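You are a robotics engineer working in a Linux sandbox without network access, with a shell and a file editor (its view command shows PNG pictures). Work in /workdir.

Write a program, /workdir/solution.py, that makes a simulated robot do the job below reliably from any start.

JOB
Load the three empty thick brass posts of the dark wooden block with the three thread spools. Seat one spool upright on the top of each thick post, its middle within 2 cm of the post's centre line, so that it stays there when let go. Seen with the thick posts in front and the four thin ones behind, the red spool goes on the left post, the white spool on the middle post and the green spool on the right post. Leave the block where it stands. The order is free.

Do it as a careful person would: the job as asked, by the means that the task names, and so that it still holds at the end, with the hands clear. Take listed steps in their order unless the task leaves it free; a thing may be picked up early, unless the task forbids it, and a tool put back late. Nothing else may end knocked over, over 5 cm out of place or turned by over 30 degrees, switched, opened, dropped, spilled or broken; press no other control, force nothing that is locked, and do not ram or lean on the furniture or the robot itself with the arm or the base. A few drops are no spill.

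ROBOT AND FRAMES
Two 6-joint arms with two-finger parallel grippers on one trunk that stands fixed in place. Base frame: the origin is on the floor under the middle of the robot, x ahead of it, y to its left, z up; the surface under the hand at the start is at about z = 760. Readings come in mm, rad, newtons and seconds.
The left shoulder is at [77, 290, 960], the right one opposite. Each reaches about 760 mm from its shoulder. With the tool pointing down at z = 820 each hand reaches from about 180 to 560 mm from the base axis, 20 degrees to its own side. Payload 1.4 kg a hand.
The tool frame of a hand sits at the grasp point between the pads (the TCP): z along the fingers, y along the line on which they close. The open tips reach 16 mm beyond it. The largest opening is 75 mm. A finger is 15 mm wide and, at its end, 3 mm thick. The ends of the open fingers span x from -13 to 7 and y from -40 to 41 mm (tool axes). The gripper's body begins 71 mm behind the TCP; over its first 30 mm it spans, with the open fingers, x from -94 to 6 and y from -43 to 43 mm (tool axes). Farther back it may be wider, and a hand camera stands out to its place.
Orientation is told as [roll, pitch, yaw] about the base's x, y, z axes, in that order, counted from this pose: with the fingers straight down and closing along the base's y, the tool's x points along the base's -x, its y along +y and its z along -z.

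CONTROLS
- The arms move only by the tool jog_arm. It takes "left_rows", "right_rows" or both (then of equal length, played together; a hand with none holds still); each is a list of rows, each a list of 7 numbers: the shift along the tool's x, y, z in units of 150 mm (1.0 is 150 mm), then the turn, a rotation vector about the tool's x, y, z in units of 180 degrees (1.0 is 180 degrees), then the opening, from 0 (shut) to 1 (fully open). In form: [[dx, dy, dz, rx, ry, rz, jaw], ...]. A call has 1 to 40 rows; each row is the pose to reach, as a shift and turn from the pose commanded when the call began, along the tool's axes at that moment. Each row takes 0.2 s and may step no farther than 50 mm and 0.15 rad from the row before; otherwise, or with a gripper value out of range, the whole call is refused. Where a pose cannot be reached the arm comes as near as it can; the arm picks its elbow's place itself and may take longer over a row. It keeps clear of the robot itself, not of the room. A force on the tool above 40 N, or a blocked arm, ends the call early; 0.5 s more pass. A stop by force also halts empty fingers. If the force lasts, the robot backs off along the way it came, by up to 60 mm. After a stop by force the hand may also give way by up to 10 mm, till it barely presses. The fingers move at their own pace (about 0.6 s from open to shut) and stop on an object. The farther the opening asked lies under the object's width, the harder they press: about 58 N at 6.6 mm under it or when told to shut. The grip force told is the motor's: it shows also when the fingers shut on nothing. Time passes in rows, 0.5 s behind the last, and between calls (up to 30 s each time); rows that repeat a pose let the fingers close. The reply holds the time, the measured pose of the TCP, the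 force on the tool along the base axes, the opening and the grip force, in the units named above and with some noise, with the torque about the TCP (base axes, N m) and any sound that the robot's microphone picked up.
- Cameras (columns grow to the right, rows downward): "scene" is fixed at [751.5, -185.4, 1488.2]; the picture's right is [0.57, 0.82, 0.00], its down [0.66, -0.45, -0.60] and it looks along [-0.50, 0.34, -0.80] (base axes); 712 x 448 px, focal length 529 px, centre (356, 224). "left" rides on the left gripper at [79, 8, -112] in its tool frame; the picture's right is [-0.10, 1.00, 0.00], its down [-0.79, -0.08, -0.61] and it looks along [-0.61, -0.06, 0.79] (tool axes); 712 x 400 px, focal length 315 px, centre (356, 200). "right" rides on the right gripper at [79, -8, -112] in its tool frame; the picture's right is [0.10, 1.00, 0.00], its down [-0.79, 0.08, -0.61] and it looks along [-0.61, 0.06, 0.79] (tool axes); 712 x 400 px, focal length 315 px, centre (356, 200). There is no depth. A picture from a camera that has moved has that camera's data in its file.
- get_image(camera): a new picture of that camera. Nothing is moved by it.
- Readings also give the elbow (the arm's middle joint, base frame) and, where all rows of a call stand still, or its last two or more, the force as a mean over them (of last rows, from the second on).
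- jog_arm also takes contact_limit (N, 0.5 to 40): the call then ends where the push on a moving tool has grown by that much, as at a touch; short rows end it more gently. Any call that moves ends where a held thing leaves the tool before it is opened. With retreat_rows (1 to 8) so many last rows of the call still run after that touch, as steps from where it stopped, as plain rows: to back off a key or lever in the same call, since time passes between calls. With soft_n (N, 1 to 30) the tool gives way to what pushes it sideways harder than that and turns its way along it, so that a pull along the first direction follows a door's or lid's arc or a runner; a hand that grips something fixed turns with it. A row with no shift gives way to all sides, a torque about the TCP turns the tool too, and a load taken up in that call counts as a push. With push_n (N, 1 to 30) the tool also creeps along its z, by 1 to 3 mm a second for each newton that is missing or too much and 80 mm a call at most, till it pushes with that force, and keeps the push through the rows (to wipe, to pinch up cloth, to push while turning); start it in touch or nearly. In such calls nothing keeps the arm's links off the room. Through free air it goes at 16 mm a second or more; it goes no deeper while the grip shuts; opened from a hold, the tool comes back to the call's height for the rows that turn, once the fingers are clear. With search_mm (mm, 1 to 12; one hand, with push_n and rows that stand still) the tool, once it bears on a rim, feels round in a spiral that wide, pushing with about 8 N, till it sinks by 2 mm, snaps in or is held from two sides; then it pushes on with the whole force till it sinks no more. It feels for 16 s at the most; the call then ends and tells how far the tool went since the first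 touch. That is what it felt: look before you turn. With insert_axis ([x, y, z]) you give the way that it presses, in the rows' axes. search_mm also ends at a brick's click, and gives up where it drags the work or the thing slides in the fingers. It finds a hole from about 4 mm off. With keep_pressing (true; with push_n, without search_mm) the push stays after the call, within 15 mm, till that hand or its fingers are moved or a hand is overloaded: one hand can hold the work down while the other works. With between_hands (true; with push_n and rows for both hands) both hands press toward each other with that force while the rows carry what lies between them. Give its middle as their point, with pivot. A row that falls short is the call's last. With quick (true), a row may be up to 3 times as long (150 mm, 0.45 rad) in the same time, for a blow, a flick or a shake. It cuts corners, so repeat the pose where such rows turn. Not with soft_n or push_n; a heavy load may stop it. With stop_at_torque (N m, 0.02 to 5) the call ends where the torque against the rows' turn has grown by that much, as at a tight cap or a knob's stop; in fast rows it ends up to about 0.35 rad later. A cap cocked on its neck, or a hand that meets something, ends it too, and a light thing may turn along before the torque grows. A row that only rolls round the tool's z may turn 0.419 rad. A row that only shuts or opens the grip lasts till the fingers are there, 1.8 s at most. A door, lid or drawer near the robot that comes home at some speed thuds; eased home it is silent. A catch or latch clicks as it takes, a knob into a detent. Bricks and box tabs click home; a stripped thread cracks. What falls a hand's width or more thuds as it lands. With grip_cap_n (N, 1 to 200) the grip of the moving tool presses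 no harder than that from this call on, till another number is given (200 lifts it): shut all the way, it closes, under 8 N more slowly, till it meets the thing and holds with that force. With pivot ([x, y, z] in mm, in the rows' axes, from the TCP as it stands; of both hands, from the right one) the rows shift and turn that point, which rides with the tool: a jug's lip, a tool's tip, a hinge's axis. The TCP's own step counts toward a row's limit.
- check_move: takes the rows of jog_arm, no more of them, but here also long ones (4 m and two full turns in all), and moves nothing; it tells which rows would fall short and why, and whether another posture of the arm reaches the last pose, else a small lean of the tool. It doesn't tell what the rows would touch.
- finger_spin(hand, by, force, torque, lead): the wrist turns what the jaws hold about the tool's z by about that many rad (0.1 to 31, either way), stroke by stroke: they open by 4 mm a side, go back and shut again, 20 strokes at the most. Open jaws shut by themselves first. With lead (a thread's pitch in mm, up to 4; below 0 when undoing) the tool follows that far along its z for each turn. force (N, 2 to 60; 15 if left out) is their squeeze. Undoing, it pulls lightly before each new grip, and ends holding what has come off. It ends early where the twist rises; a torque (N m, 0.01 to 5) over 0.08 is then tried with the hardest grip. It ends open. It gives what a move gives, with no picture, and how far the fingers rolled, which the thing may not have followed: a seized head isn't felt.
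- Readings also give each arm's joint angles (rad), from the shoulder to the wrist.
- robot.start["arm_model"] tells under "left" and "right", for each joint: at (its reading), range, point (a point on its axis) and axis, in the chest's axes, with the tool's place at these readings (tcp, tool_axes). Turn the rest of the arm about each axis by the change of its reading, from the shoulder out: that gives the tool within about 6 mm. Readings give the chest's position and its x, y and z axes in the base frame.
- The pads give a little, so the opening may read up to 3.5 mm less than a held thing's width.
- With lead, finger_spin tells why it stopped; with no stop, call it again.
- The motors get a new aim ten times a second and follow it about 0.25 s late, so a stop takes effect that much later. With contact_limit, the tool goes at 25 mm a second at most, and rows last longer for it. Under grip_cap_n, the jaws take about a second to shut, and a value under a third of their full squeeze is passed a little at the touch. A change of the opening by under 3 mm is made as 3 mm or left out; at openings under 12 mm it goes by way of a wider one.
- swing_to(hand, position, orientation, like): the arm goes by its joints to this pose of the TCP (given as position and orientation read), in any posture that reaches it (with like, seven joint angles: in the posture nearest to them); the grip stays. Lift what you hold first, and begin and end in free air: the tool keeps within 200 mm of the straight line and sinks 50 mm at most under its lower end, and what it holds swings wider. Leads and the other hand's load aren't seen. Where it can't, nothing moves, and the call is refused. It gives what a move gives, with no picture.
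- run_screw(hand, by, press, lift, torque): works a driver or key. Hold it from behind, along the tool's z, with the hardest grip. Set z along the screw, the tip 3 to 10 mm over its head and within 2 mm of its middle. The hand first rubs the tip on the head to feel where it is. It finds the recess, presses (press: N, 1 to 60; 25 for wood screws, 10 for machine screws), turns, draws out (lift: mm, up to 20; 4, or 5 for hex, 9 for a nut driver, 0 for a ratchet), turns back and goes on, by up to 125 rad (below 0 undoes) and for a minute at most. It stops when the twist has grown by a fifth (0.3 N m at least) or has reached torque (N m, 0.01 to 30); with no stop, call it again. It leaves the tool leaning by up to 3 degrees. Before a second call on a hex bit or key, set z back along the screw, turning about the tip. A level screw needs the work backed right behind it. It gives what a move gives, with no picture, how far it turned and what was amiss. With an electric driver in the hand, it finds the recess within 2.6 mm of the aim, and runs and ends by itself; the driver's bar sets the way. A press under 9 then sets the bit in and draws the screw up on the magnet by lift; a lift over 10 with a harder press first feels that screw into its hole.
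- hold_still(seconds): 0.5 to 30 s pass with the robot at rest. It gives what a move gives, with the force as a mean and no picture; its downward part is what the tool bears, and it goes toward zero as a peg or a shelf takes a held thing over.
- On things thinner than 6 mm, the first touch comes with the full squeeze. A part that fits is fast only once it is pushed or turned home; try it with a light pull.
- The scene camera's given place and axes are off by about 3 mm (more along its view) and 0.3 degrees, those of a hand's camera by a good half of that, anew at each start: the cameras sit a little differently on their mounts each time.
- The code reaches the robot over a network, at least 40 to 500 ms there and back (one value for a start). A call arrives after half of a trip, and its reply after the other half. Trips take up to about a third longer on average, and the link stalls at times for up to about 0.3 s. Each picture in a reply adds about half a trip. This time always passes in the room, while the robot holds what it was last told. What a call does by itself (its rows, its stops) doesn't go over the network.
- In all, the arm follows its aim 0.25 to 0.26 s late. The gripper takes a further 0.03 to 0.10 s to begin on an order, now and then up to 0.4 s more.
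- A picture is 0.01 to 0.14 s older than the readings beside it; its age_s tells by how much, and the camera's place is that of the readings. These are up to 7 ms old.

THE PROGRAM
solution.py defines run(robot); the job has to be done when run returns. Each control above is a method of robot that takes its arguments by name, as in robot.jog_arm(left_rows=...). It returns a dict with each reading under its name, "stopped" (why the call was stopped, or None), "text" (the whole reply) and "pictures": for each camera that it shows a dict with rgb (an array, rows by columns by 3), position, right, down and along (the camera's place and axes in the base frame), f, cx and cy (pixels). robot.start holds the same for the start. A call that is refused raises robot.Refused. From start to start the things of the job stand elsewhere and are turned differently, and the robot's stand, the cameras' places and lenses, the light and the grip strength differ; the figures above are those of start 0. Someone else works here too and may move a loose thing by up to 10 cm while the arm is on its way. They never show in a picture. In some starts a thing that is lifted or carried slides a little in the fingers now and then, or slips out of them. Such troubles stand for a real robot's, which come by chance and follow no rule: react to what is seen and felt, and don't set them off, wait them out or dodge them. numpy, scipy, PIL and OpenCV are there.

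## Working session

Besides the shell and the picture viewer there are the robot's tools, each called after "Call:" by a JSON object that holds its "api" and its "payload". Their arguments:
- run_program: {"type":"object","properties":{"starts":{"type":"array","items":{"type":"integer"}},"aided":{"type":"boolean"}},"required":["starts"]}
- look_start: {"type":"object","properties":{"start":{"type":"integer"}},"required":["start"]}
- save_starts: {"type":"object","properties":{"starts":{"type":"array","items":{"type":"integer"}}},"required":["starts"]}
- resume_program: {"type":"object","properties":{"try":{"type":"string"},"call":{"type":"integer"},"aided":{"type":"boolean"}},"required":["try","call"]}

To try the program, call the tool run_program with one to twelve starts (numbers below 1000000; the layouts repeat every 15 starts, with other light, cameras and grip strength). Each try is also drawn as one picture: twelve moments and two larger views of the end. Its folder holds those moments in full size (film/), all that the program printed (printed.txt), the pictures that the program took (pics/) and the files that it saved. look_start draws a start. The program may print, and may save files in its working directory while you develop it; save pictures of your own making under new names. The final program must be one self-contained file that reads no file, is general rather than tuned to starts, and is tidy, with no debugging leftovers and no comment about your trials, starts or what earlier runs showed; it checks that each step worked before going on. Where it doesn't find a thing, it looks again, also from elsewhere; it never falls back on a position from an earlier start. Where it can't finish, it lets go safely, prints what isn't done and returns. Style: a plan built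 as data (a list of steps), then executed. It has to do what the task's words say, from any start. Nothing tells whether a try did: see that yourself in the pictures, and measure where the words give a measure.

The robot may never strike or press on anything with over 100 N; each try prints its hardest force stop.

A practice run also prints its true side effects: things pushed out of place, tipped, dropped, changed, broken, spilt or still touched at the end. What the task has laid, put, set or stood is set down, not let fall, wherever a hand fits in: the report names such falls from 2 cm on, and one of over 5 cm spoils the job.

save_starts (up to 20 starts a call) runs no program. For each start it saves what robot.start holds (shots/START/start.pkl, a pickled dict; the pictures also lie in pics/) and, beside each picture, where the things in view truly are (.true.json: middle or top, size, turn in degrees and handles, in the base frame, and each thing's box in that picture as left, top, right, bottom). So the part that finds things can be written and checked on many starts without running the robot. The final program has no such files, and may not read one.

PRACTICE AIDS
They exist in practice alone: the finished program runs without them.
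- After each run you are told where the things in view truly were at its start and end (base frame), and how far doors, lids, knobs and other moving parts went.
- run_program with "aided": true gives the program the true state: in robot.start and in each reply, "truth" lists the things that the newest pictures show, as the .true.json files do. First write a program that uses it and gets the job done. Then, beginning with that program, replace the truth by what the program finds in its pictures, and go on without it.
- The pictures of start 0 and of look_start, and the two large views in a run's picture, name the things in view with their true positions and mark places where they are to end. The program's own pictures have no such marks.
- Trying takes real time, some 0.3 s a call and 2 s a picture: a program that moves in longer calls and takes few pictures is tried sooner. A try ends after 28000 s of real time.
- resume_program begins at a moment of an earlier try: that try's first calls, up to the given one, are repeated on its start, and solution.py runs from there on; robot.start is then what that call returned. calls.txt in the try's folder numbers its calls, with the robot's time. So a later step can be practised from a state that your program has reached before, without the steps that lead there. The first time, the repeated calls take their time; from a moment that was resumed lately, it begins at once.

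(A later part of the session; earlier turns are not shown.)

```bash
cd /workdir; cat dev/p3_job.py
```

```text
# ---------------------------------------------------------------- grips

TILT = 35 * DEG             # gives the reach, and lets the hand's camera see the post under the spool
BACKWARDS = -30 * DEG       # taken with this tilt, a fallen spool can be tipped by a quarter turn
FLATTEST = 43 * DEG         # any flatter, and the hand's camera comes near the table
GRIP_HEIGHT = 5.5           # over the spool's middle
TRAVEL_Z = TABLE_Z + 150
TRUNK_FRONT, TRUNK_TOP = 185.0, 880.0
CLUTTER_HEIGHT = 35.0
RELEASE_OPENING, EMPTY_WIDTH = 48.0, 9.0
HOVER_GAP, HOVER_BACK = 30.0, 20.0
SPOOL_HULL = np.vstack([rim(UP * z, SPOOL_RADIUS, ANY_CHANGE, 12)[:, :3] for z in (0, 21, SPOOL_HEIGHT)])

# A way to grip: the hand's heading and tilt, the place on the spool, and by how much it is then tipped.
Way = namedtuple("Way", "heading tilt along tip", defaults=[0, 0])
# `attitude` is how the spool can be set down again from this grip, by a hand with heading zero.
Grip = namedtuple("Grip", "arm spool tool opening attitude")


def spun(pose, x):
    """The pose turned about its own z axis so that its x axis points as near as it can to this one."""
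    return frame_along(pose[:3, 3], pose[:3, 2], x)


def resting(place, axes):
    """The pose of a spool with these axes that touches the table with its middle over the place."""
    x, y, _ = place - axes @ MIDDLE
    return frame((x, y, TABLE_Z - (SPOOL_HULL @ axes[2]).min()), axes)


def tool_at(spool, heading, tilt, along=0):
    """The hand's pose for a grip that lies by `along` from the spool's middle towards its top."""
    return frame(apply(spool, MIDDLE + UP * along) + UP * GRIP_HEIGHT, hand_axes(heading, tilt))


def approach(tool):
    """The pose from which the hand looks at a spool before it comes down round it."""
    return lifted(tool, 25) @ frame((0, 0, -45))


def strain(arm, *poses):
    """A cost that grows as the poses come near the end of the arm's reach; infinite beyond it."""
    room = min(arm.room(pose) for pose in poses)
    return 6 * max(0.6 - room, 0) if room > 0 else np.inf


def cheapest(options, complaint):
    cost, choice = min(options, key=lambda option: option[0], default=(np.inf, None))
    if cost == np.inf:
        raise Setback(complaint)
    return choice


def righting(spool, heading):
    """The way to take a lying or an inverted spool that lets the hand tip it by a quarter turn."""
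    if lies(spool):
        return Way(heading_of(spool[:3, 2]), BACKWARDS, 13, np.pi / 2)
    return Way(heading, BACKWARDS, -7, np.pi / 2)


def ways_to_move(spool, bearing):
    """The ways to take a spool and set it elsewhere, with costs that favour getting it nearer to upright."""
    if lies(spool):
        yield 0, righting(spool, bearing)
        for quarters, cost in enumerate((50, 60, 50, 60)):
            heading = heading_of(spool[:3, 2]) + quarters * np.pi / 2
            for tilt in (0, TILT):
                yield cost, Way(heading, tilt)
                if quarters % 2 == 0:
                    yield cost + 5, Way(heading, tilt, 21 * (quarters - 1))     # by the near flange
        return
    for heading in bearing + np.arange(-100, 101, 10) * DEG:
        cost = 50 + 2 * abs(heading - bearing)
        yield cost, Way(heading, TILT)
        yield (cost + 10, Way(heading, 0)) if upright(spool) else (0, righting(spool, heading))


SEATING_HOLD = tool_at(frame(), 0, TILT)


# ---------------------------------------------------------------- the job

class Job:
    def __init__(self, robot):
        self.robot = robot
        self.arms = [Arm(robot, "left"), Arm(robot, "right")]
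        self.block = None       # the block's pose
        self.spools = {}        # the poses of the spools that are not in a hand
        self.tops = dict.fromkeys(POST, UP)     # which way their tops point, unless they have tumbled
        self.seated = set()
        self.in_sight = set()   # the spools that the scene camera has found
        self.clutter = None     # a map of where the table isn't bare
        self.holder = None      # the arm that holds a spool,
        self.held_colour = None
        self.held = None        # that spool's pose in the tool's frame,
        self.attitude = None    # and how it can be set down
        self.tried = []         # the hands' poses in earlier grips and looks

    # ---- what is in the way

    def things(self, but=None):
        found = [(SPOOL[colour], pose) for colour, pose in self.spools.items() if colour != but]
        return found + ([(BLOCK, self.block)] if self.block is not None else [])

    def hull(self, tool, opening):
        held = [apply(self.held, SPOOL_HULL)] if self.holder else []
        return apply(tool, np.vstack(fingers(opening) + [HOUSING] + held))

    def clearance(self, tool, opening, but=None):
        """The least distance of the hand, and of what it holds, from the other things and the trunk."""
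        points = self.hull(tool, opening)
        trunk = np.hypot(np.maximum(points[:, 0] - TRUNK_FRONT, 0), np.maximum(points[:, 2] - TRUNK_TOP, 0))
        return min([trunk.min()] + [distance_to(shape, pose, points) for shape, pose in self.things(but)])

    def cluttered(self, points):
        """How much of the table isn't bare under those of the points that come near it."""
        low = points[points[:, 2] < TABLE_Z + CLUTTER_HEIGHT]
        cells = np.clip((low[:, :2] - np.array(WORK_AREA)[:, 0]) / MAP_CELL, 0, np.array(self.clutter.shape) - 1)
        return self.clutter[tuple(cells.astype(int).T)].max(initial=0)

    def repeats(self, tool):
        """How often a hand has been at this pose already: evidently in vain."""
        return sum(np.all(np.abs(difference(tool, pose)) < spread(12, 12, 12, 12)) for pose in self.tried)

    def travel(self, arm, goal, level=TRAVEL_Z):
        """Rise, cross over and come down, as low as the things on the way allow."""
        level = max(level, min(goal[2, 3], arm.aim[2, 3]))
        for rise in (0, 20, 40, 70):
            way = arm.route(goal, level + rise)
            poses = [pose for a, b in zip([arm.aim] + way, way) for pose in between(a, b, 15)]
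            if all(self.clearance(frame(-arm.error[3:]) @ pose, arm.width) > 14 for pose in poses
                   if pose[2, 3] > level + rise - 1):
                break
        arm.move(*way)

    def park(self, arm):
        """Take a hand away from the things, to a place beside the trunk."""
        rest = frame((260, 290 * arm.sign, 980), hand_axes(-25 * DEG * arm.sign, 20 * DEG))
        if np.linalg.norm(arm.pose[:3, 3] - rest[:3, 3]) > 25:
            self.travel(arm, rest)

    # ---- looking

    def scene(self):
        """A new picture by the scene camera, which also renews the map of the clutter."""
        view = View(self.robot.get_image(camera="scene")["pictures"]["scene"], SCENE_ERROR)
        _, rgb, valid = view.from_above(5.0)
        self.clutter = cv2.blur((1 - woodiness(rgb) * valid).astype(np.float32), (13, 13))
        return view

    def views(self):
        """Pictures of the table: by the scene camera, again with the arm that is nearer to it swung
        back, and then by the hands from several sides."""
        view = self.scene()
        yield view
        nearer = min(self.arms, key=lambda arm: np.linalg.norm(arm.pose[:3, 3] - view.eye))
        nearer.swing(60 * DEG)
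        view = self.scene()
        nearer.swing(-60 * DEG)
        yield view
        for x, y, heading, tilt in ((310, 70, -10, 0), (420, 60, -10, 25), (470, 190, -75, 15), (330, 260, 0, 10)):
            for arm in self.arms:
                arm.opening = WIDEST
                self.travel(arm, frame((x, y * arm.sign, 930), hand_axes(heading * DEG * arm.sign, tilt * DEG)))
                view = arm.look()
                self.park(arm)
                yield view

    def survey(self, _=None):
        """With the hands out of the way, find the block and the spools anew."""
        for arm in self.arms:
            self.park(arm)
        block, spools, seated = None, {}, set()
        for view in self.views():
            if block is None:
                block = find_block(view, self.block, self.seated)
            if block is not None:
                for colour in POST.keys() - spools.keys():
                    if is_seated(view, block, colour, colour in self.seated, load(block, self.seated - {colour})):
                        spools[colour] = on_post(block, colour)
                        seated.add(colour)
                others = [(BLOCK, block)] + [(SPOOL[colour], pose) for colour, pose in spools.items()]
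                spools.update(find_spools(view, POST.keys() - spools.keys(), others))
            if view.error is SCENE_ERROR:
                self.in_sight = set(spools)
            self.note("survey", view=view, state=(block, spools, seated))
            if len(spools) == len(POST):
                break
        if block is None:
            raise Setback("the block is not to be seen")
        fallen = self.seated - seated
        self.block, self.spools, self.seated = block, spools, seated
        for colour in list(self.tops):
            alignment = self.tops[colour] @ spools[colour][:3, 2] if colour in spools else 0
            if abs(alignment) < 0.7 or colour in fallen:
                del self.tops[colour]
            elif alignment < 0:
                spools[colour] = end_for_end(spools[colour])
        if fallen:
            raise Setback("a spool has left its post")

    def recognise(self, view, colour, guess):
        """The pose in which a spool appears to a hand that has just come near it."""
        match = view.locate(SPOOL[colour], guess, np.maximum(HAND_ERROR, spread(0, 10, 0, 0)), 32)
        self.note("near", match=match, view=view, colour=colour)
        if match.quality > SPOOL_NEAR:
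            seen = spool_colour(view, match.pose)
            if seen == colour or (seen is None and match.quality > SPOOL_FOUND):
                return spun(match.pose, guess[:3, 0])
        raise Setback(f"the {colour} spool is no longer where it was")

    def inspect(self, colour):
        """Look at an end of a spool that has tumbled, to learn where its top is."""
        spool, options = self.spools[colour], []
        for arm in self.arms:
            for aside in np.arange(-100, 101, 10) * DEG:
                heading = arm.bearing(spool[:3, 3]) + aside
                tool = lifted(approach(tool_at(spool, heading, TILT if lies(spool) else 0)), 40)
                facing = abs(unit(apply(tool, HAND_CAMERA) - apply(spool, MIDDLE)) @ spool[:3, 2])
                if facing > 0.4 and self.clearance(tool, WIDEST) > 20:
                    cost = strain(arm, tool) + abs(aside) / 2 - 10 * facing + self.repeats(tool)
                    options.append((cost, (arm, tool)))
        arm, tool = cheapest(options, f"no hand gets a look at the {colour} spool's ends")
        self.tried.append(tool)
        arm.opening = WIDEST
        self.travel(arm, frame(arm.error[3:]) @ tool)
        view = arm.look()
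        self.tops[colour] = top_direction(view, self.recognise(view, colour, arm.apparent(spool)))
        self.note("inspect", text=f"{LAST_Q['hole']} {self.tops[colour]}")

    def check_hold(self):
        """Measure how the spool lies in the fingers. Returns the picture, or None if it doesn't tell."""
        arm, shape = self.holder, SPOOL[self.held_colour]
        if arm.width < EMPTY_WIDTH:
            raise Setback(f"the {self.held_colour} spool slipped out")
        view = arm.look()
        blind, view.blind = view.blind, np.zeros_like(view.blind)
        guess = arm.pose @ self.held
        match = view.locate(shape, guess, spread(4, 4, 3, 4), 8)
        change = difference(match.pose, guess, MIDDLE)
        if match.quality < SPOOL_FOUND or np.any(np.abs(change) > spread(3, 3, 3, 3)):
            starts = [displaced(guess, np.r_[arm.pose[:3, 1] * angle, 0, 0, 0], MIDDLE)
                      for angle in np.arange(-40, 41, 10) * DEG]
            other = view.locate(shape, guess, spread(20, 20, 5, 8), 18, starts=starts, fits=4)
            match = other if other.quality > match.quality + 0.04 else match
        self.note("hold", match=match, view=view)
        if match.quality < SPOOL_FOLLOWED:
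            return None
        change = difference(spun(match.pose, guess[:3, 0]), guess, MIDDLE)
        slid = np.any(np.abs(change) > spread(2, 2, 2, 1.5))
        self.held = inverse(arm.pose) @ displaced(guess, change * (1.0 if slid else 0.5), MIDDLE)
        view.blind = blind
        return view

    # ---- choosing how to grip and where to let go

    def seat_options(self, arm, colour, hold=SEATING_HOLD):
        """The headings with which this arm could seat the spool, each with its cost."""
        post = on_post(self.block, colour)
        neighbours = [self.spools[other] for other in self.seated - {colour}]
        for aside in np.arange(-100, 101, 5) * DEG:
            heading = arm.bearing(post[:3, 3]) + aside
            spool = spun(post, direction(heading))
            if any(x < 0 and abs(y) < 35 for x, y, _ in (apply(inverse(spool), n[:3, 3]) for n in neighbours)):
                continue
            tool = spool @ hold
            openings = 2 * SPOOL_RADIUS, RELEASE_OPENING
            jaws = apply(tool, np.vstack([finger for opening in openings for finger in fingers(opening)]))
            clear = min([self.clearance(tool, opening, colour) + 5 for opening in openings] +
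                        [distance_to(SPOOL[colour], neighbour, jaws) for neighbour in neighbours])
            if clear > 4:
                yield max(11 - clear, 0) + 2 * abs(aside) + strain(arm, tool, lifted(tool, HOVER_GAP + 10)), heading

    def ways_to_seat(self, arm, colour):
        """The ways to take the spool after which the same hand can seat it, each with its cost."""
        spool = self.spools[colour]
        later, wanted = min(self.seat_options(arm, colour), default=(np.inf, 0))
        if upright(spool) and later < np.inf:
            for heading in arm.bearing(spool[:3, 3]) + np.arange(-100, 101, 10) * DEG:
                yield later + 2 * abs(heading - wanted), Way(heading, TILT)

    def rate_grip(self, arm, colour, pose, way):
        """A grip on a spool with this pose, and its cost: infinite if the hand doesn't get there."""
        heading, tilt, along, tip = way
        spool, tool = spun(pose, direction(heading) - UP), tool_at(pose, heading, tilt, along)
        cost = strain(arm, tool, approach(tool))
        if cost == np.inf:
            return cost, None
        level = frame(apply(spool, MIDDLE), turn(UP * heading))
        others = [apply(inverse(level), p[:3, 3]) for c, p in self.spools.items() if c != colour]
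        cost += 8 * any(tilt > 0 and -120 < x < 0 and abs(y) < 30 for x, y, _ in others)    # they hide it
        cost += 15 * self.cluttered(apply(tool, HOUSING)) + 10 * self.repeats(tool) ** 2
        span, openings = np.ptp(apply(spool, SPOOL_HULL) @ tool[:3, 1]), []
        for extra, play in ((0, 36), (3, 22), (8, 12)):
            opening = min(span + play, WIDEST)
            clear = min(self.clearance(p, opening, colour) for p in (tool, approach(tool)))
            openings.append((extra + max(18 - clear, 0) if clear > 2 else np.inf, opening))
        extra, opening = min(openings)
        flat = frame_along(0, spool[:3, 2] * ((1, 1, 0) if lies(spool) else UP), spool[:3, 0])
        return cost + extra, Grip(arm, spool, tool, opening, turn((0, -tip, 0)) @ level[:3, :3].T @ flat[:3, :3])

    def grips(self, colour, to_seat):
        """The grips with which a hand gets at the spool, each with its cost."""
        spool = self.spools[colour]
        for arm in self.arms:
            ways = self.ways_to_seat(arm, colour) if to_seat else ways_to_move(spool, arm.bearing(spool[:3, 3]))
            for extra, way in ways:
                cost, grip = self.rate_grip(arm, colour, spool, way)
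                if cost < np.inf:
                    yield cost + extra, grip

    def free_places(self):
        """The best places on the table for setting a spool down, each with its cost."""
        places = []
        for x in np.arange(290, 451, 32):
            for y in np.arange(-160, 161, 32):
                place = np.array([x, y, TABLE_Z])
                around = np.vstack([place + rim(0, 25, ANY_CHANGE, 8)[:, :3], place])
                space = min([60] + [distance_to(shape, pose, place[None] + 20 * UP) for shape, pose in self.things()])
                if space > 35:
                    places.append((60 * self.cluttered(around) + (60 - space) + np.hypot(x - 370, y) / 20, place))
        return sorted(places, key=lambda option: option[0])[:20]

    def rest_options(self):
        """The poses in which the held spool can be let go on the table, each with its cost."""
        arm, hold = self.holder, inverse(self.held)
        pointing = self.attitude @ hold[:3, 2]
        lean = max(np.arctan2(pointing[0], -pointing[2]) - FLATTEST, 0)
        for cost, place in self.free_places():
            for aside in np.array([0, -35, 35, -70, 70, -100, 100]) * DEG:
                heading = arm.bearing(place) + aside
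                spool, settled = (resting(place, turn(UP * heading) @ turn((0, angle, 0)) @ self.attitude)
                                  for angle in (lean, 0))
                tool, later = spool @ hold, 0
                if not upright(settled):
                    later = min(self.rate_grip(arm, self.held_colour, settled, righting(settled, heading))[0], 100)
                crowding = 2 * max(25 - self.clearance(tool, RELEASE_OPENING), 0)
                clutter = 20 * self.cluttered(apply(tool, HOUSING))
                yield cost + later + crowding + clutter + abs(aside) + strain(arm, tool), spool

    # ---- the steps

    def pick_to_seat(self, colour):
        self.pick(colour, True)

    def pick(self, colour, to_seat=False):
        """Come near the spool, steer the fingers round it by the hand's camera, grip it and lift it."""
        if colour not in self.spools:
            raise Setback(f"the {colour} spool is not to be seen")
        grip = cheapest(self.grips(colour, to_seat), f"no hand gets at the {colour} spool")
        arm, hold = grip.arm, inverse(grip.spool) @ grip.tool
        arm.opening = grip.opening
        self.travel(arm, approach(arm.apparent(grip.tool)))
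        self.tried.append(grip.tool)
        view = self.scene()
        for other, pose in self.spools.items():
            if other in self.in_sight and not lies(pose) and has_moved(view, other, pose):
                raise Setback(f"the {other} spool is no longer where it was")
        expected, arm.error = arm.apparent(grip.spool), np.zeros(6)
        spool = self.recognise(arm.look(), colour, expected)
        arm.creep(lifted(spool @ hold, 24), spread(2, 3, 2, 4))
        for _ in range(5):
            match = arm.look().locate(SPOOL[colour], spool, spread(1.5, 3, 3, 3), 8)
            self.note("pick", match=match, colour=colour, hold=hold, arm=arm, true=grip.spool)
            if match.quality < SPOOL_FOLLOWED:
                raise Setback(f"the hand has lost sight of the {colour} spool")
            spool = spun(match.pose, grip.spool[:3, 0])
            if np.all(np.abs((inverse(arm.pose) @ spool @ hold)[:3, 3]) < (2.5, 1.8, 2.5)):
                break
            arm.creep(spool @ hold, spread(1.5, 3, 0.9, 1.5))
        else:
            raise Setback(f"the hand doesn't settle at the {colour} spool")
        arm.error = difference(spool, grip.spool)
        self.holder, self.held_colour = arm, colour
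        self.held, self.attitude = inverse(arm.pose) @ spool, grip.attitude
        del self.spools[colour]
        self.tops.pop(colour, None)
        self.seated.discard(colour)
        arm.grip(0.0)
        if not EMPTY_WIDTH < arm.width < grip.opening - 6:
            self.holder = None
            arm.grip(grip.opening)
            raise Setback(f"the fingers missed the {colour} spool")
        arm.move(lifted(arm.pose, 30), pace=12)
        self.check_hold()

    def let_go(self):
        """Open the fingers and draw them back along their length."""
        arm, self.holder = self.holder, None
        arm.grip(max(RELEASE_OPENING, arm.width + 22))
        self.note("released")
        arm.move(arm.pose @ frame((0, 0, -50)), pace=10)

    def put_down(self, colour):
        """Set the held spool on a free place of the table."""
        arm = self.holder
        block = find_block(self.scene(), self.block, self.seated)
        if block is not None:
            self.block = block
            self.spools.update({seated: on_post(block, seated) for seated in self.seated})
        spool = cheapest(self.rest_options(), f"there is no free place for the {colour} spool")
        hover = lifted(arm.apparent(spool) @ inverse(self.held), 25)
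        self.travel(arm, hover, hover[2, 3])
        self.check_hold()
        arm.creep(lifted(arm.apparent(spool) @ inverse(self.held), 12), spread(2, 5, 4, 2.5))
        arm.touch_down(7.0)
        self.note("put", text=f"{apply(spool, MIDDLE)} {spool[:3, 2]}")
        self.let_go()

    def seat(self, colour):
        """Line the held spool up with its post by the hand's camera, set it down and see that it stays."""
        arm = self.holder
        options = self.seat_options(arm, colour, inverse(self.held))
        heading = cheapest(options, f"the {colour} spool's post is out of reach")
        block = displaced(self.block, arm.error, apply(inverse(self.block), on_post(self.block, colour)[:3, 3]))

        def seating_pose():
            return spun(on_post(block, colour), direction(heading)) @ inverse(self.held)

        hover = frame(UP * HOVER_GAP - direction(heading) * HOVER_BACK) @ seating_pose()
        self.travel(arm, hover, hover[2, 3])
        first, stage = block, "hovering"
        for _ in range(16):
            view = self.check_hold()
            if view is None or np.any(np.abs(difference(inverse(self.held), SEATING_HOLD)) > spread(10, 10, 9, 9)):
                raise Setback(f"the {colour} spool has slid too far in the fingers")
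            others = [(SPOOL[colour], arm.pose @ self.held)] + load(block, self.seated)
            if stage == "hovering":
                match = view.locate(BLOCK, first, HAND_ERROR, 28, others, fits=5)
                first = match.pose
            else:
                match = view.locate(BLOCK, first, spread(0.5, 0.5, 2, 1.5), 6, others)
            if match.quality < BLOCK_NEAR:
                raise Setback("the block is no longer where it was")
            block = match.pose
            spool = inverse(on_post(block, colour)) @ arm.pose @ self.held
            self.note("seat", match=match, spool=spool, gap=stage, view=view, others=others)
            height, plumb = spool[2, 3], angle_between(spool[:3, 2], UP) < 3.5 * DEG
            off = np.hypot(*difference(arm.above(seating_pose(), height), arm.pose, self.held[:3, 3])[3:5])
            if stage == "down" and off < 2.0 and height < 2.5 and plumb:
                break
            if stage != "hovering" and off < 1.2 and height < 8 and plumb:
                stage = "down"
                arm.sink(max(height, 0) + 1.0)
                continue
            if stage == "down":
                arm.sink(-4.0)
            far, stage = stage == "hovering" or off > 5, "aligning"
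            gap, tolerance = (12, spread(2, 4, 1.5, 3)) if far else (5, spread(1.8, 4, 0.6, 1.8))
            arm.creep(arm.above(seating_pose(), gap), tolerance, self.held[:3, 3])
        else:
            raise Setback(f"the {colour} spool doesn't settle over its post")
        self.let_go()
        view = arm.look()
        self.note("after", view=view)
        if not is_seated(view, block, colour, expected=True):
            raise Setback(f"the {colour} spool didn't stay on its post")
        self.spools[colour], self.tops[colour] = on_post(self.block, colour), UP
        self.seated.add(colour)

    def free_hand(self, _=None):
        """After a setback, set down what is still held."""
        if self.holder and self.holder.width > EMPTY_WIDTH:
            self.put_down(self.held_colour)
        self.holder = None

    def note(self, *a, **k):
        pass


# ---------------------------------------------------------------- the plan

Step = namedtuple("Step", "action colour", defaults=[None])
RECOVERY = [Step(Job.free_hand), Step(Job.survey)]
MOST_PLANS, MOST_FAILURES = 30, 4     # in all, and in a row


def make_plan(job):
    """The steps that are left, as far as they can be foreseen from where things are now."""
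    def shift(colour):
        return [Step(Job.pick, colour), Step(Job.put_down, colour), Step(Job.survey)]

    # The fingers don't fit between two seated spools, so the middle one goes first.
    loose = [colour for colour in ("white", "red", "green") if colour in job.spools.keys() - job.seated]
    plan = []
    for colour in loose:
        if colour not in job.tops:
            return plan or [Step(Job.inspect, colour), Step(Job.survey)]
        if any(job.grips(colour, to_seat=True)):
            plan += [Step(Job.pick_to_seat, colour), Step(Job.seat, colour), Step(Job.survey)]
        elif any(job.grips(colour, to_seat=False)):
            hemmed_in = job.seated == {"red", "green"} and upright(job.spools[colour])
            return plan or shift("green" if hemmed_in else colour)
    return plan


def execute(job, plan):
    """Carry out the steps in turn. Returns whether all of them worked."""
    try:
        for step in plan:
            step.action(job, step.colour)
    except (Setback, job.robot.Refused) as setback:
        print(f"Setback: {setback}.")
        return False
    return True


def run(robot):
    job = Job(robot)
    plan, failures = [Step(Job.survey)], 0
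    for _ in range(MOST_PLANS):
        failures = 0 if execute(job, plan) else failures + 1
        plan = RECOVERY if failures else make_plan(job)
        if not plan or failures == MOST_FAILURES:
            break
    if plan:
        execute(job, RECOVERY)
    missing = [colour for colour in POST if colour not in job.seated]
    print(f"Not seated: {', '.join(missing)}." if missing else "All three spools are seated.")
```

```bash
cd /workdir; cat dev/p1_vision.py
```

```text
"""Seat the three thread spools on the thick brass posts of the wooden block.

A spool is more than twice as wide as the post that it has to balance on, and the arms' readings
are off by more than that leaves room for. So the scene camera only tells roughly where things are.
Every grip and every set-down is then steered by the hand's own camera, by fitting the outlines of
the spool and of the block to its picture. Lengths are in mm, angles in rad, poses are 4x4 matrices.
"""
from collections import namedtuple

import cv2
import numpy as np
from scipy.spatial.transform import Rotation

TABLE_Z = 760.0
WORK_AREA = ((190.0, 720.0), (-420.0, 420.0))
MAP_CELL = 2.0

# The block's frame: origin under its middle, x from the thick posts to the thin ones, y to the left.
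BLOCK_HALF = np.array([25.5, 64.6, 0.0])
BLOCK_HEIGHT, BLOCK_FILLET = 13.3, 2.5
Tube = namedtuple("Tube", "x y radius bore top")
POST = {colour: Tube(-11.0, y, 6.2, 4.2, 36.1)
        for colour, y in (("red", 42.0), ("white", 0.0), ("green", -42.0))}
TUBES = list(POST.values()) + [Tube(14.0, y, 3.4, 1.4, 40.0) for y in (45.0, 15.0, -15.0, -45.0)]

# A spool's frame: origin in the middle of its foot, z along its axis. Only its top has a hole.
SPOOL_HEIGHT, SPOOL_RADIUS, THREAD_RADIUS, HOLE_RADIUS = 43.0, 14.1, 12.6, 3.1
FLANGE_FACE, FLANGE_BACK, THREAD_START = 0.7, 4.3, 7.0
MIDDLE = np.array([0.0, 0.0, SPOOL_HEIGHT / 2])

UP = np.array([0.0, 0.0, 1.0])
DEG = np.pi / 180


# ---------------------------------------------------------------- geometry

def unit(v):
    return v / np.maximum(np.linalg.norm(v, axis=-1, keepdims=True), 1e-9)


def direction(heading):
    return np.array([np.cos(heading), np.sin(heading), 0.0])


def heading_of(vector):
    return np.arctan2(vector[1], vector[0])


def turn(vector):
    return cv2.Rodrigues(np.array(vector, float))[0]


def turn_vector(axes):
    return cv2.Rodrigues(np.array(axes, float))[0][:, 0]


def frame(position=(0, 0, 0), axes=np.eye(3)):
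    pose = np.eye(4)
    pose[:3, :3], pose[:3, 3] = axes, position
    return pose


def inverse(pose):
    return frame(-pose[:3, :3].T @ pose[:3, 3], pose[:3, :3].T)


def apply(pose, points):
    return np.asarray(points, float) @ pose[:3, :3].T + pose[:3, 3]


def frame_along(position, z, x=(1.0, 0.0, 0.0)):
    """The frame with this z axis whose x axis is as near to the given one as it can be."""
    y = unit(np.cross(z, x))
    return frame(position, np.column_stack([np.cross(y, unit(z)), y, unit(z)]))


def angle_between(a, b):
    return float(np.arccos(np.clip(unit(a) @ unit(b), -1, 1)))


def difference(pose, other, point=(0, 0, 0)):
    """The turn, and the shift of the given point, that lead from other to pose."""
    return np.r_[turn_vector(pose[:3, :3] @ other[:3, :3].T), apply(pose, point) - apply(other, point)]


def displaced(pose, change, point=(0, 0, 0)):
    """The pose after a turn about the given point and a shift: the reverse of difference."""
    about, axes = apply(pose, point), turn(change[:3])
    return frame(about + change[3:] - axes @ about, axes) @ pose


# ---------------------------------------------------------------- outlines of the things
# An outline is an array with a row for each sample: its place, the edge's direction, the outward
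# direction and the cue, which tells how red, green and blue change outwards (zero: in any way).

ANY_CHANGE = (0.0, 0.0, 0.0)
BRIGHTER = (0.9, 0.9, 0.0)
REDDER = (1.2, 0.0, 0.0)
WHITER = (0.0, 0.3, 0.7)
LESS_WHITE = (0.0, -0.3, -0.7)
NEAR = 280.0    # from farther off, the fine edges run together


def rim(centre, radius, cue, count):
    a = (np.arange(count) + 0.5) * 2 * np.pi / count
    cos, sin, zero = np.cos(a), np.sin(a), np.zeros(count)
    out = np.column_stack([cos, sin, zero])
    return np.column_stack([centre + radius * out, -sin, cos, zero, out, np.tile(cue, (count, 1))])


def flanks(eye, start, end, radius, cue, count, faces=()):
    """A cylinder's silhouette; with faces, only where it rounds the corner between them."""
    start, end = np.array(start, float), np.array(end, float)
    along = unit(end - start)
    sight = eye - start - along * ((eye - start) @ along)
    sine = min(radius / max(np.linalg.norm(sight), 1e-6), 0.9)
    across = np.cross(along, unit(sight)) * np.sqrt(1 - sine ** 2)
    line = start + (np.arange(count)[:, None] + 0.5) / count * (end - start)
    rows = [np.hstack([line + radius * out, np.tile(np.r_[along, out, cue], (count, 1))])
            for out in (unit(sight) * sine + across, unit(sight) * sine - across)
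            if all(out @ face > 0 for face in faces)]
    return np.vstack(rows + [np.zeros((0, 12))])


class Block:
    pivot = np.array([0.0, 0.0, 25.0])
    solids = [(t.x, t.y, t.radius, BLOCK_HEIGHT, t.top) for t in TUBES]

    @staticmethod
    def edges(eye):
        rows, near = [], np.linalg.norm(eye) < NEAR
        for t in TUBES:
            top, count = (t.x, t.y, t.top), round(3.2 * t.radius)
            rows.append(flanks(eye, (t.x, t.y, BLOCK_HEIGHT + 3), top - UP, t.radius, ANY_CHANGE, 7 if near else 5))
            if near:
                rows += [rim(top, t.bore, BRIGHTER, count), rim(top, t.radius, ANY_CHANGE, count)]
            elif t in POST.values():
                rows.append(rim(top, t.bore - 0.6, BRIGHTER, count))
        half = BLOCK_HALF - BLOCK_FILLET
        for out in np.array([(1, 0, 0), (-1, 0, 0), (0, 1, 0), (0, -1, 0)], float):
            along = np.cross(UP, out) * (half - 2)
            for z, face in ((BLOCK_HEIGHT - BLOCK_FILLET, UP), (BLOCK_FILLET, -UP)):
                middle = out * half + z * UP
                if face[2] > 0 or unit(eye - middle) @ out > 0.3:   # seen at a slant, a side mirrors the table
                    rows.append(flanks(eye, middle - along, middle + along, BLOCK_FILLET, REDDER,
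                                       round(np.linalg.norm(along) / (2.5 if near else 1.8)), (out, face)))
        return np.vstack(rows)


class Spool:
    pivot = MIDDLE
    solids = [(0, 0, SPOOL_RADIUS, FLANGE_FACE, FLANGE_BACK),
              (0, 0, THREAD_RADIUS, FLANGE_BACK, SPOOL_HEIGHT - FLANGE_BACK),
              (0, 0, SPOOL_RADIUS, SPOOL_HEIGHT - FLANGE_BACK, SPOOL_HEIGHT - FLANGE_FACE)]

    def __init__(self, colour):
        self.colour = colour

    def edges(self, eye):
        def half_rim(z, radius, cue, near):
            ring = rim((0, 0, z), radius, cue, 48)
            facing = np.sum(unit((eye - ring[:, :3]) * (1, 1, 0)) * ring[:, 6:9], 1)
            return ring[facing > 0.1] if near else ring[facing < -0.1]

        white = self.colour == "white"
        low, high = FLANGE_FACE, SPOOL_HEIGHT - FLANGE_FACE
        rows = [flanks(eye, UP * (THREAD_START + 2), UP * (SPOOL_HEIGHT - THREAD_START - 2),
                       THREAD_RADIUS, LESS_WHITE if white else ANY_CHANGE, 14),
                half_rim(low, SPOOL_RADIUS, LESS_WHITE, eye[2] > low),
                half_rim(high, SPOOL_RADIUS, LESS_WHITE, eye[2] < high)]
        if eye[2] > SPOOL_HEIGHT + 15:
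            rows.append(rim(UP * SPOOL_HEIGHT, HOLE_RADIUS, WHITER, 12))
        for end, inward in ((0.0, 1), (SPOOL_HEIGHT, -1)):
            depth = (eye[2] - end) * inward
            if not white and depth < -5:
                rows.append(half_rim(end + inward * FLANGE_BACK, SPOOL_RADIUS, LESS_WHITE, True))
            if not white and depth > 25:
                rows.append(half_rim(end + inward * THREAD_START, THREAD_RADIUS, WHITER, True))
        return np.vstack(rows)


BLOCK = Block()
SPOOL = {colour: Spool(colour) for colour in POST}


def hidden(eye, points, solids, slack):
    """Which points lie behind one of the upright cylinders, shrunk by slack."""
    ray = points - eye
    rise = np.where(np.abs(ray[:, 2]) < 1e-6, 1e-6, ray[:, 2])
    result = np.zeros(len(points), bool)
    for x, y, radius, bottom, top in solids:
        a, b = (bottom + slack - eye[2]) / rise, (top - slack - eye[2]) / rise
        first, last = np.maximum(np.minimum(a, b), 0), np.minimum(np.maximum(a, b), 1)
        axis = np.array([x, y]) - eye[:2]
        nearest = np.clip(ray[:, :2] @ axis / (np.sum(ray[:, :2] ** 2, 1) + 1e-9), first, last)
        miss = np.linalg.norm(ray[:, :2] * nearest[:, None] - axis, axis=1)
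        result |= (first < last) & (miss < radius - slack)
    return result


# ---------------------------------------------------------------- fitting outlines to pictures

Match = namedtuple("Match", "pose quality")


def spread(tilt, spin, across, height):
    """How far a pose may be from its guess: turns (degrees) and shifts, along the base's axes."""
    return np.array([tilt * DEG, tilt * DEG, spin * DEG, across, across, height])


class View:
    """A picture with its camera. `error` is how far from their true poses things may appear in it."""

    def __init__(self, picture, error):
        left, _, right = np.linalg.svd(np.array([picture[k] for k in ("right", "down", "along")], float))
        self.axes = left @ right
        self.eye = np.array(picture["position"], float)
        self.focal = picture["f"]
        self.centre = np.array([picture["cx"], picture["cy"]]) - 0.5
        self.rgb = cv2.GaussianBlur(np.asarray(picture["rgb"], np.float32), (0, 0), 0.6)
        self.soft = cv2.GaussianBlur(self.rgb, (0, 0), 1.0)
        self.size = np.array(self.rgb.shape[1::-1])
        self.blind = np.zeros(self.rgb.shape[:2], np.uint8)
        self.error = error

    def project(self, points):
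        seen = (points - self.eye) @ self.axes.T
        return seen[..., :2] / np.maximum(seen[..., 2:], 1.0) * self.focal + self.centre

    def mask(self, points):
        """Ignore the part of the picture that the convex body with these corners covers."""
        corners = np.clip(self.project(points), -5000, 5000).astype(np.int32)
        cv2.fillConvexPoly(self.blind, cv2.convexHull(corners), 1)

    def shows(self, pixels):
        inside = np.all((pixels >= 3) & (pixels < self.size - 4), axis=-1)
        index = np.clip(np.rint(pixels), 0, self.size - 1).astype(int)
        return inside & (self.blind[index[..., 1], index[..., 0]] == 0)

    def sample(self, pixels, soft=False):
        return cv2.remap(self.soft if soft else self.rgb, pixels.astype(np.float32), None,
                         cv2.INTER_LINEAR, borderMode=cv2.BORDER_REPLICATE)

    def unhidden(self, points, others):
        keep = self.shows(self.project(points))
        for shape, pose in others:
            back = inverse(pose)
            keep &= ~hidden(apply(back, self.eye), apply(back, points), shape.solids, -1.0)
        return keep

    def outline(self, shape, pose, others):
        """The visible samples of a shape's outline: places, pixels, outward normals and cues."""
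        eye = apply(inverse(pose), self.eye)
        edges = shape.edges(eye)
        edges = edges[~hidden(eye, edges[:, :3], shape.solids, 0.3)]
        edges = edges[self.unhidden(apply(pose, edges[:, :3]), others)]
        points = apply(pose, edges[:, :3])
        pixels = self.project(points)
        along, out = (self.project(points + 0.1 * edges[:, k:k + 3] @ pose[:3, :3].T) - pixels for k in (3, 6))
        normals = unit(along)[:, ::-1] * (1, -1)
        normals *= np.sign(np.sum(normals * out, 1))[:, None]
        return points, pixels, normals, edges[:, 9:]

    def nearest_edges(self, pixels, normals, cues, reach):
        """For each sample, how far along its normal the best edge lies, and how distinct that is."""
        steps = np.arange(-reach - 1.5, reach + 1.6, 0.5)
        profile = self.sample(pixels[:, None] + steps[:, None] * normals[:, None])
        strength = edge_strength(profile[:, 4:] - profile[:, :-4], cues)
        before, here, after, steps = strength[:, :-2], strength[:, 1:-1], strength[:, 2:], steps[3:-3]
        merit = ((here >= before) & (here > after)) * np.tanh(here / 50) * np.exp(-0.75 * (steps / reach) ** 2)
        best = np.arange(len(pixels)), np.argmax(merit, 1)
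        a, b, c = before[best], here[best], after[best]
        shift = steps[best[1]] + 0.25 * np.clip((c - a) / np.maximum(2 * b - a - c, 1e-6), -1, 1)
        return shift, (merit[best] > 0) * np.tanh(np.maximum(b - 4, 0) / 25)

    def fit(self, shape, start, guess, freedom, others=()):
        """Pull the outline onto the picture's edges. The quality is the share of it that meets one."""
        pose, stiffness = start, freedom ** -2.0
        for reach in (5, 4, 3, 2, 2, 2) if np.linalg.norm(start[:3, 3] - self.eye) < NEAR else (2.5, 2, 2, 2):
            points, pixels, normals, cues = self.outline(shape, pose, others)
            if len(points) < 30:
                return Match(pose, 0.0)
            shift, weight = self.nearest_edges(pixels, normals, cues, reach)
            slope = np.column_stack([10 * np.sum(normals * (self.project(points + 0.1 * axis) - pixels), 1)
                                     for axis in np.eye(3)])
            slope = np.hstack([np.cross(points - apply(pose, shape.pivot), slope), slope])
            pull, change = stiffness * difference(pose, guess, shape.pivot), np.zeros(6)
            for scale in (reach / 2, reach / 3, reach / 4):
                weighted = slope.T * weight / (1 + ((shift - slope @ change) / scale) ** 2) ** 2
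                change = np.linalg.solve(weighted @ slope + np.diag(stiffness), weighted @ shift - pull)
            pose = displaced(pose, change, shape.pivot)
        return Match(pose, float(np.mean(weight / (1 + ((shift - slope @ change) / 0.8) ** 2))))

    def slide(self, shape, pose, distance, others=(), count=2):
        """The best places for the outline when it is slid across the picture by up to distance."""
        points, pixels, normals, cues = (a[::2] for a in self.outline(shape, pose, others))
        if len(points) < 15:
            return []
        scale = (points.mean(0) - self.eye) @ self.axes[2] / self.focal
        stride = 1.5 if scale < 1 else 1.0
        steps = np.arange(-round(distance / scale / stride), round(distance / scale / stride) + 1) * stride
        grid = np.stack(np.meshgrid(steps, steps), -1).reshape(-1, 2)
        at, out = pixels[:, None] + grid, 1.5 * normals[:, None]
        strength = edge_strength(self.sample(at + out, True) - self.sample(at - out, True), cues)
        score = np.tanh(strength / 40).mean(0).reshape(len(steps), -1).astype(np.float32)
        peaks = np.flatnonzero(score == cv2.dilate(score, np.ones((5, 5))))
        return [Match(frame(grid[k] @ self.axes[:2] * scale) @ pose, score.flat[k])
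                for k in peaks[np.argsort(-score.flat[peaks])][:count]]

    def locate(self, shape, guess, freedom, distance, others=(), starts=None, fits=3):
        """The best match near the guess, searched for from the starts (or at three depths)."""
        if starts is None:
            sight = unit(apply(guess, shape.pivot) - self.eye)
            starts = [frame(sight * distance * k) @ guess for k in (0, -0.6, 0.6)]
        rough = [m for start in starts for m in self.slide(shape, start, distance, others)]
        rough = sorted(rough, key=lambda m: -m.quality)[:fits]
        return best_of(self.fit(shape, m.pose, guess, freedom, others) for m in rough)

    def from_above(self, height):
        """The level plane at this height over the work area, as maps: places, colours, validity."""
        x, y = np.meshgrid(*(np.arange(*limits, MAP_CELL) for limits in WORK_AREA), indexing="ij")
        places = np.dstack([x, y, np.full_like(x, TABLE_Z + height)])
        pixels = self.project(places)
        return places, self.sample(pixels), self.shows(pixels)


def edge_strength(step, cues):
    signed = np.einsum("nkc,nc->nk", step, cues.astype(np.float32))
    return np.where(cues.any(1)[:, None], signed, 0.7 * np.sqrt(np.einsum("nkc,nkc->nk", step, step)))


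def best_of(matches):
    return max(matches, key=lambda m: m.quality, default=Match(None, 0.0))


# ---------------------------------------------------------------- finding things on the table

SCENE_ERROR = spread(0.3, 0.5, 5, 0.5)
HAND_ERROR = spread(3, 3, 8, 7)

# The least quality of a match: in a search of the table, where the thing is expected, and while
# it is followed from one close picture to the next.
BLOCK_FOUND, BLOCK_NEAR = 0.56, 0.31
SPOOL_FOUND, SPOOL_NEAR, SPOOL_FOLLOWED = 0.6, 0.42, 0.3


def strongest(score, count, apart):
    """The indices of the highest cells of a map that lie at least `apart` cells from each other."""
    score, cells = score.astype(np.float32), []
    for _ in range(count):
        cells.append(np.unravel_index(np.argmax(score), score.shape))
        cv2.circle(score, (int(cells[-1][1]), int(cells[-1][0])), apart, -np.inf, -1)
    return cells


def contrast(image, inner, outer):
    """A map's mean over the inner cells minus its mean over the outer ones, about every cell."""
    kernel = (inner / inner.sum() - outer / outer.sum()).astype(np.float32)
    return cv2.filter2D(image.astype(np.float32), -1, kernel, borderType=cv2.BORDER_REPLICATE)


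def offsets(reach, yaw=0.0):
    """The x and y offsets of the map cells round a middle one, along axes that are turned by yaw."""
    x, y = np.meshgrid(*[np.arange(-reach, reach + 1, MAP_CELL)] * 2, indexing="ij")
    return x * np.cos(yaw) + y * np.sin(yaw), y * np.cos(yaw) - x * np.sin(yaw)


def woodiness(rgb):
    """1 for the table's bare orange wood, 0 for what is grey, dark or of another colour."""
    red, green, blue = np.moveaxis(rgb, -1, 0)
    return np.clip((red - blue - 50) / 60, 0, 1) * np.clip((green - blue + 2) / 12, 0, 1)


def find_block(view, last=None, seated=()):
    """The block's pose, or None. Unless it is still where it last was, the table is searched for dull
    oblongs, and the block is told from the others by its posts and by the spools that it carries."""
    def match_at(guess, freedom, distance, angles=(0,)):
        starts = [guess @ frame(axes=turn(UP * angle * DEG)) for angle in angles]
        return view.locate(BLOCK, guess, freedom, distance, load(guess, seated), starts, 2)

    if last is not None:
        match = match_at(last, view.error, 5)
        LAST_Q['last'] = round(match.quality, 2)
        if match.quality > BLOCK_NEAR and np.all(np.abs(difference(match.pose, last)) < spread(2, 2, 3, 3)):
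            return match.pose
    places, rgb, valid = view.from_above(BLOCK_HEIGHT)
    dull = np.where(valid, (1 - woodiness(rgb)) * np.clip((200 - rgb.min(-1)) / 60, 0, 1), 0.5)
    yaws, scores = np.arange(0, 180, 7.5) * DEG, []
    for yaw in yaws:
        x, y = offsets(88, yaw)
        beyond = np.maximum(np.abs(x) - BLOCK_HALF[0], np.abs(y) - BLOCK_HALF[1])
        scores.append(contrast(dull, beyond < 0, (beyond > 5) & (beyond < 18)))
    yaw_at = yaws[np.argmax(scores, 0)]
    guesses = [standing_at(places[cell]) @ frame(axes=turn(UP * (yaw_at[cell] + about)))
               for cell in strongest(np.max(scores, 0), 5, 25) for about in (0, np.pi)]
    freedom = np.maximum(view.error, spread(0, 10, 15, 0))
    matches = [match_at(guess, freedom, 16, (-8, -4, 0, 4, 8)) for guess in guesses]
    matches = [Match(pose, quality + 0.12 * sum(is_seated(view, pose, colour) for colour in seated))
               for pose, quality in matches if quality > BLOCK_NEAR]
    LAST_Q['block'] = sorted(round(m.quality, 2) for m in matches)[::-1][:4]
    best = best_of(matches)
    return best.pose if best.quality > BLOCK_FOUND else None


def upright(spool):
    return spool[2, 2] > 0.7


def lies(spool):
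    return abs(spool[2, 2]) < 0.7


def spool_colour(view, pose, others=()):
    """The colour of the thread of a spool at this pose, or None if that doesn't look like a spool."""
    eye = apply(inverse(pose), view.eye)

    def colours(heights, radius):
        rings = np.vstack([rim(UP * z, radius, ANY_CHANGE, 32) for z in heights])
        facing = np.sum(unit((eye - rings[:, :3]) * (1, 1, 0)) * rings[:, 6:9], 1) > 0.6
        points = rings[(facing | (radius < THREAD_RADIUS)) & ~hidden(eye, rings[:, :3], Spool.solids, 0.1), :3]
        points = apply(pose, points)
        points = points[view.unhidden(points, others)]
        return view.sample(view.project(points)[None])[0] if len(points) > 5 else None

    thread = colours(np.linspace(THREAD_START + 3, SPOOL_HEIGHT - THREAD_START - 5, 6), THREAD_RADIUS)
    flange = None if lies(pose) else colours((0.0, SPOOL_HEIGHT), 8.5)
    if flange is None:
        flange = colours((2.0, 3.0, SPOOL_HEIGHT - 3.0, SPOOL_HEIGHT - 2.0), SPOOL_RADIUS)
    if thread is None or flange is None:
        return None
    white = np.median(flange[flange.min(1) >= np.median(flange.min(1))], 0)
    if white.min() < 0.75 * white.max() or white.max() < 100:
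        return None
    red, green, blue = (thread / white).T
    LAST_Q['rgb'] = np.round(np.median(thread / white, 0).astype(float), 2).tolist()
    votes = {"red": (red > 1.85 * green) & (red > 0.15) & (blue > 0.4 * green),
             "green": (green > 0.7 * red) & (green > 1.2 * blue) & (green ** 2 > 1.4 * red * blue) & (red < 0.6),
             "white": (green > 0.55 * red) & (green < 1.45 * blue) & (blue > 0.2) & (red > 0.85 * green)}
    return next((colour for colour, vote in votes.items() if vote.mean() > 0.65), None)


def end_for_end(spool):
    return spool @ frame(UP * SPOOL_HEIGHT, turn((0, np.pi, 0)))


def top_direction(view, spool):
    """Which way the spool's top points, told by whether the end that faces the camera has a hole."""
    if apply(inverse(spool), view.eye)[2] < MIDDLE[2]:
        spool = end_for_end(spool)

    def brightness(*radii):
        points = np.vstack([rim(UP * SPOOL_HEIGHT, radius, ANY_CHANGE, 12)[:, :3] for radius in radii])
        return view.sample(view.project(apply(spool, points))[None])[0].mean(1)

    LAST_Q['hole'] = round(float(np.sort(brightness(1, 2, 3))[:10].mean() / np.median(brightness(6.5))), 2)
    has_hole = np.sort(brightness(1, 2, 3))[:10].mean() < 0.94 * np.median(brightness(6.5))
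    return spool[:3, 2] if has_hole else -spool[:3, 2]


def on_post(block, colour):
    post = POST[colour]
    return block @ frame((post.x, post.y, post.top))


def load(block, colours):
    """The shapes and poses of the spools of these colours on their posts."""
    return [(SPOOL[colour], on_post(block, colour)) for colour in colours]


def is_seated(view, block, colour, expected=False, others=()):
    """Whether a spool shows upright on this colour's post; unless it is expected there, in that colour."""
    post = on_post(block, colour)
    match = view.locate(SPOOL[colour], post, spread(2, 2, 3, 2), 7, others)
    LAST_Q['seated ' + colour] = round(match.quality, 2)
    return (match.quality > SPOOL_NEAR and np.all(np.abs(difference(match.pose, post)) < spread(10, 180, 10, 8))
            and (expected or spool_colour(view, match.pose, others) == colour))


def has_moved(view, colour, spool):
    """Whether a standing spool shows beside its place, or the bare table where its top should be."""
    match = view.locate(SPOOL[colour], spool, np.maximum(view.error, spread(0, 0, 15, 0)), 20)
    LAST_Q['moved'] = (round(match.quality, 2), match.pose is not None and round(np.linalg.norm(difference(match.pose, spool)[3:]), 1))
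    if match.quality > SPOOL_FOUND and spool_colour(view, match.pose) == colour:
        return np.linalg.norm(difference(match.pose, spool)[3:]) > 6
    pixels = view.project(rim(apply(spool, MIDDLE) + MIDDLE, 7.0, ANY_CHANGE, 12)[:, :3])
    return view.shows(pixels).all() and woodiness(view.sample(pixels[None])).mean() > 0.6


def distance_to(shape, pose, points):
    local, gaps = apply(inverse(pose), points), []
    for x, y, radius, bottom, top in shape.solids:
        beside = np.hypot(local[:, 0] - x, local[:, 1] - y) - radius
        beyond = np.maximum(bottom - local[:, 2], local[:, 2] - top)
        gaps.append(np.hypot(np.maximum(beside, 0), np.maximum(beyond, 0)))
    if shape is BLOCK:
        gaps.append(np.linalg.norm(np.maximum(np.abs(local) - BLOCK_HALF - UP * BLOCK_HEIGHT, 0), axis=1))
    return np.min(gaps)


def standing_at(place):
    return frame((place[0], place[1], TABLE_Z))


def lying_at(place, heading, others=()):
    """The pose of a spool that lies at this place; a flange that is over the block rests on it."""
    ends = np.array([place[0], place[1], TABLE_Z + SPOOL_RADIUS]) + np.outer((-19, 19), direction(heading))
    for end in ends:
        end[2] += BLOCK_HEIGHT * any(distance_to(shape, pose, [end]) < 5 for shape, pose in others if shape is BLOCK)
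    axis = unit(ends[1] - ends[0])
    return frame_along(ends.mean(0) - axis * MIDDLE[2], axis, UP)


def find_spools(view, colours, others=()):
    """The poses of the spools of these colours that show on the table, standing or lying."""
    freedom = np.maximum(view.error, spread(0, 15, 10, 0))
    best = {colour: Match(None, SPOOL_FOUND) for colour in colours}

    def consider(starts):
        for colour in colours:
            shape = SPOOL[colour]
            slid = [(match, start) for start in starts for match in view.slide(shape, start, 12, others, 1)]
            for match, start in sorted(slid, key=lambda pair: -pair[0].quality)[:2]:
                if match.quality > 0.25 and spool_colour(view, match.pose, others) == colour:
                    sight = apply(match.pose, MIDDLE) - view.eye
                    guess = frame(sight * (start[2, 3] - match.pose[2, 3]) / sight[2]) @ match.pose
                    match = view.fit(shape, guess, guess, freedom, others)
                    middle = apply(match.pose, [MIDDLE])
                    if (spool_colour(view, match.pose, others) == colour and
                            all(distance_to(*other, middle) > 8 for other in others)):
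                        best[colour] = best_of([best[colour], match])

    # From above, a standing spool shows as a white ring, and a lying one as two white bars.
    places, rgb, valid = view.from_above(SPOOL_HEIGHT)
    radius = np.hypot(*offsets(24))
    rings = contrast(rgb.min(-1) * valid, (radius > 5) & (radius < 13), (radius > 17) & (radius < 24))
    for cell in strongest(rings, 30, 9):
        consider([standing_at(places[cell])])
    if any(match.quality < 0.75 for match in best.values()):
        # Seen along its axis, a lying spool has nearly the outline of a standing one.
        best.update({c: Match(m.pose, m.quality + 0.1) for c, m in best.items() if m.pose is not None})
        places, rgb, valid = view.from_above(1.5 * SPOOL_RADIUS)
        headings, bars = np.arange(0, 180, 15) * DEG, []
        for x, y in (offsets(44, heading) for heading in headings):
            around = np.abs(np.maximum(np.abs(x) - MIDDLE[2], np.abs(y) - SPOOL_RADIUS) - 11) < 4
            bars.append(np.minimum(*(contrast(rgb.min(-1) * valid, (np.abs(x - end) < 3) & (np.abs(y) < 10), around)
                                     for end in (-19, 19))))
        heading_at = headings[np.argmax(bars, 0)]
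        for cell in strongest(np.max(bars, 0), 30, 9):
            consider([lying_at(places[cell], heading_at[cell] + k * 15 * DEG, others) for k in range(-2, 3)])
    LAST_Q.update({c: round(m.quality, 2) for c, m in best.items()})
    return {colour: match.pose for colour, match in best.items() if match.pose is not None}

LAST_Q = {}
```

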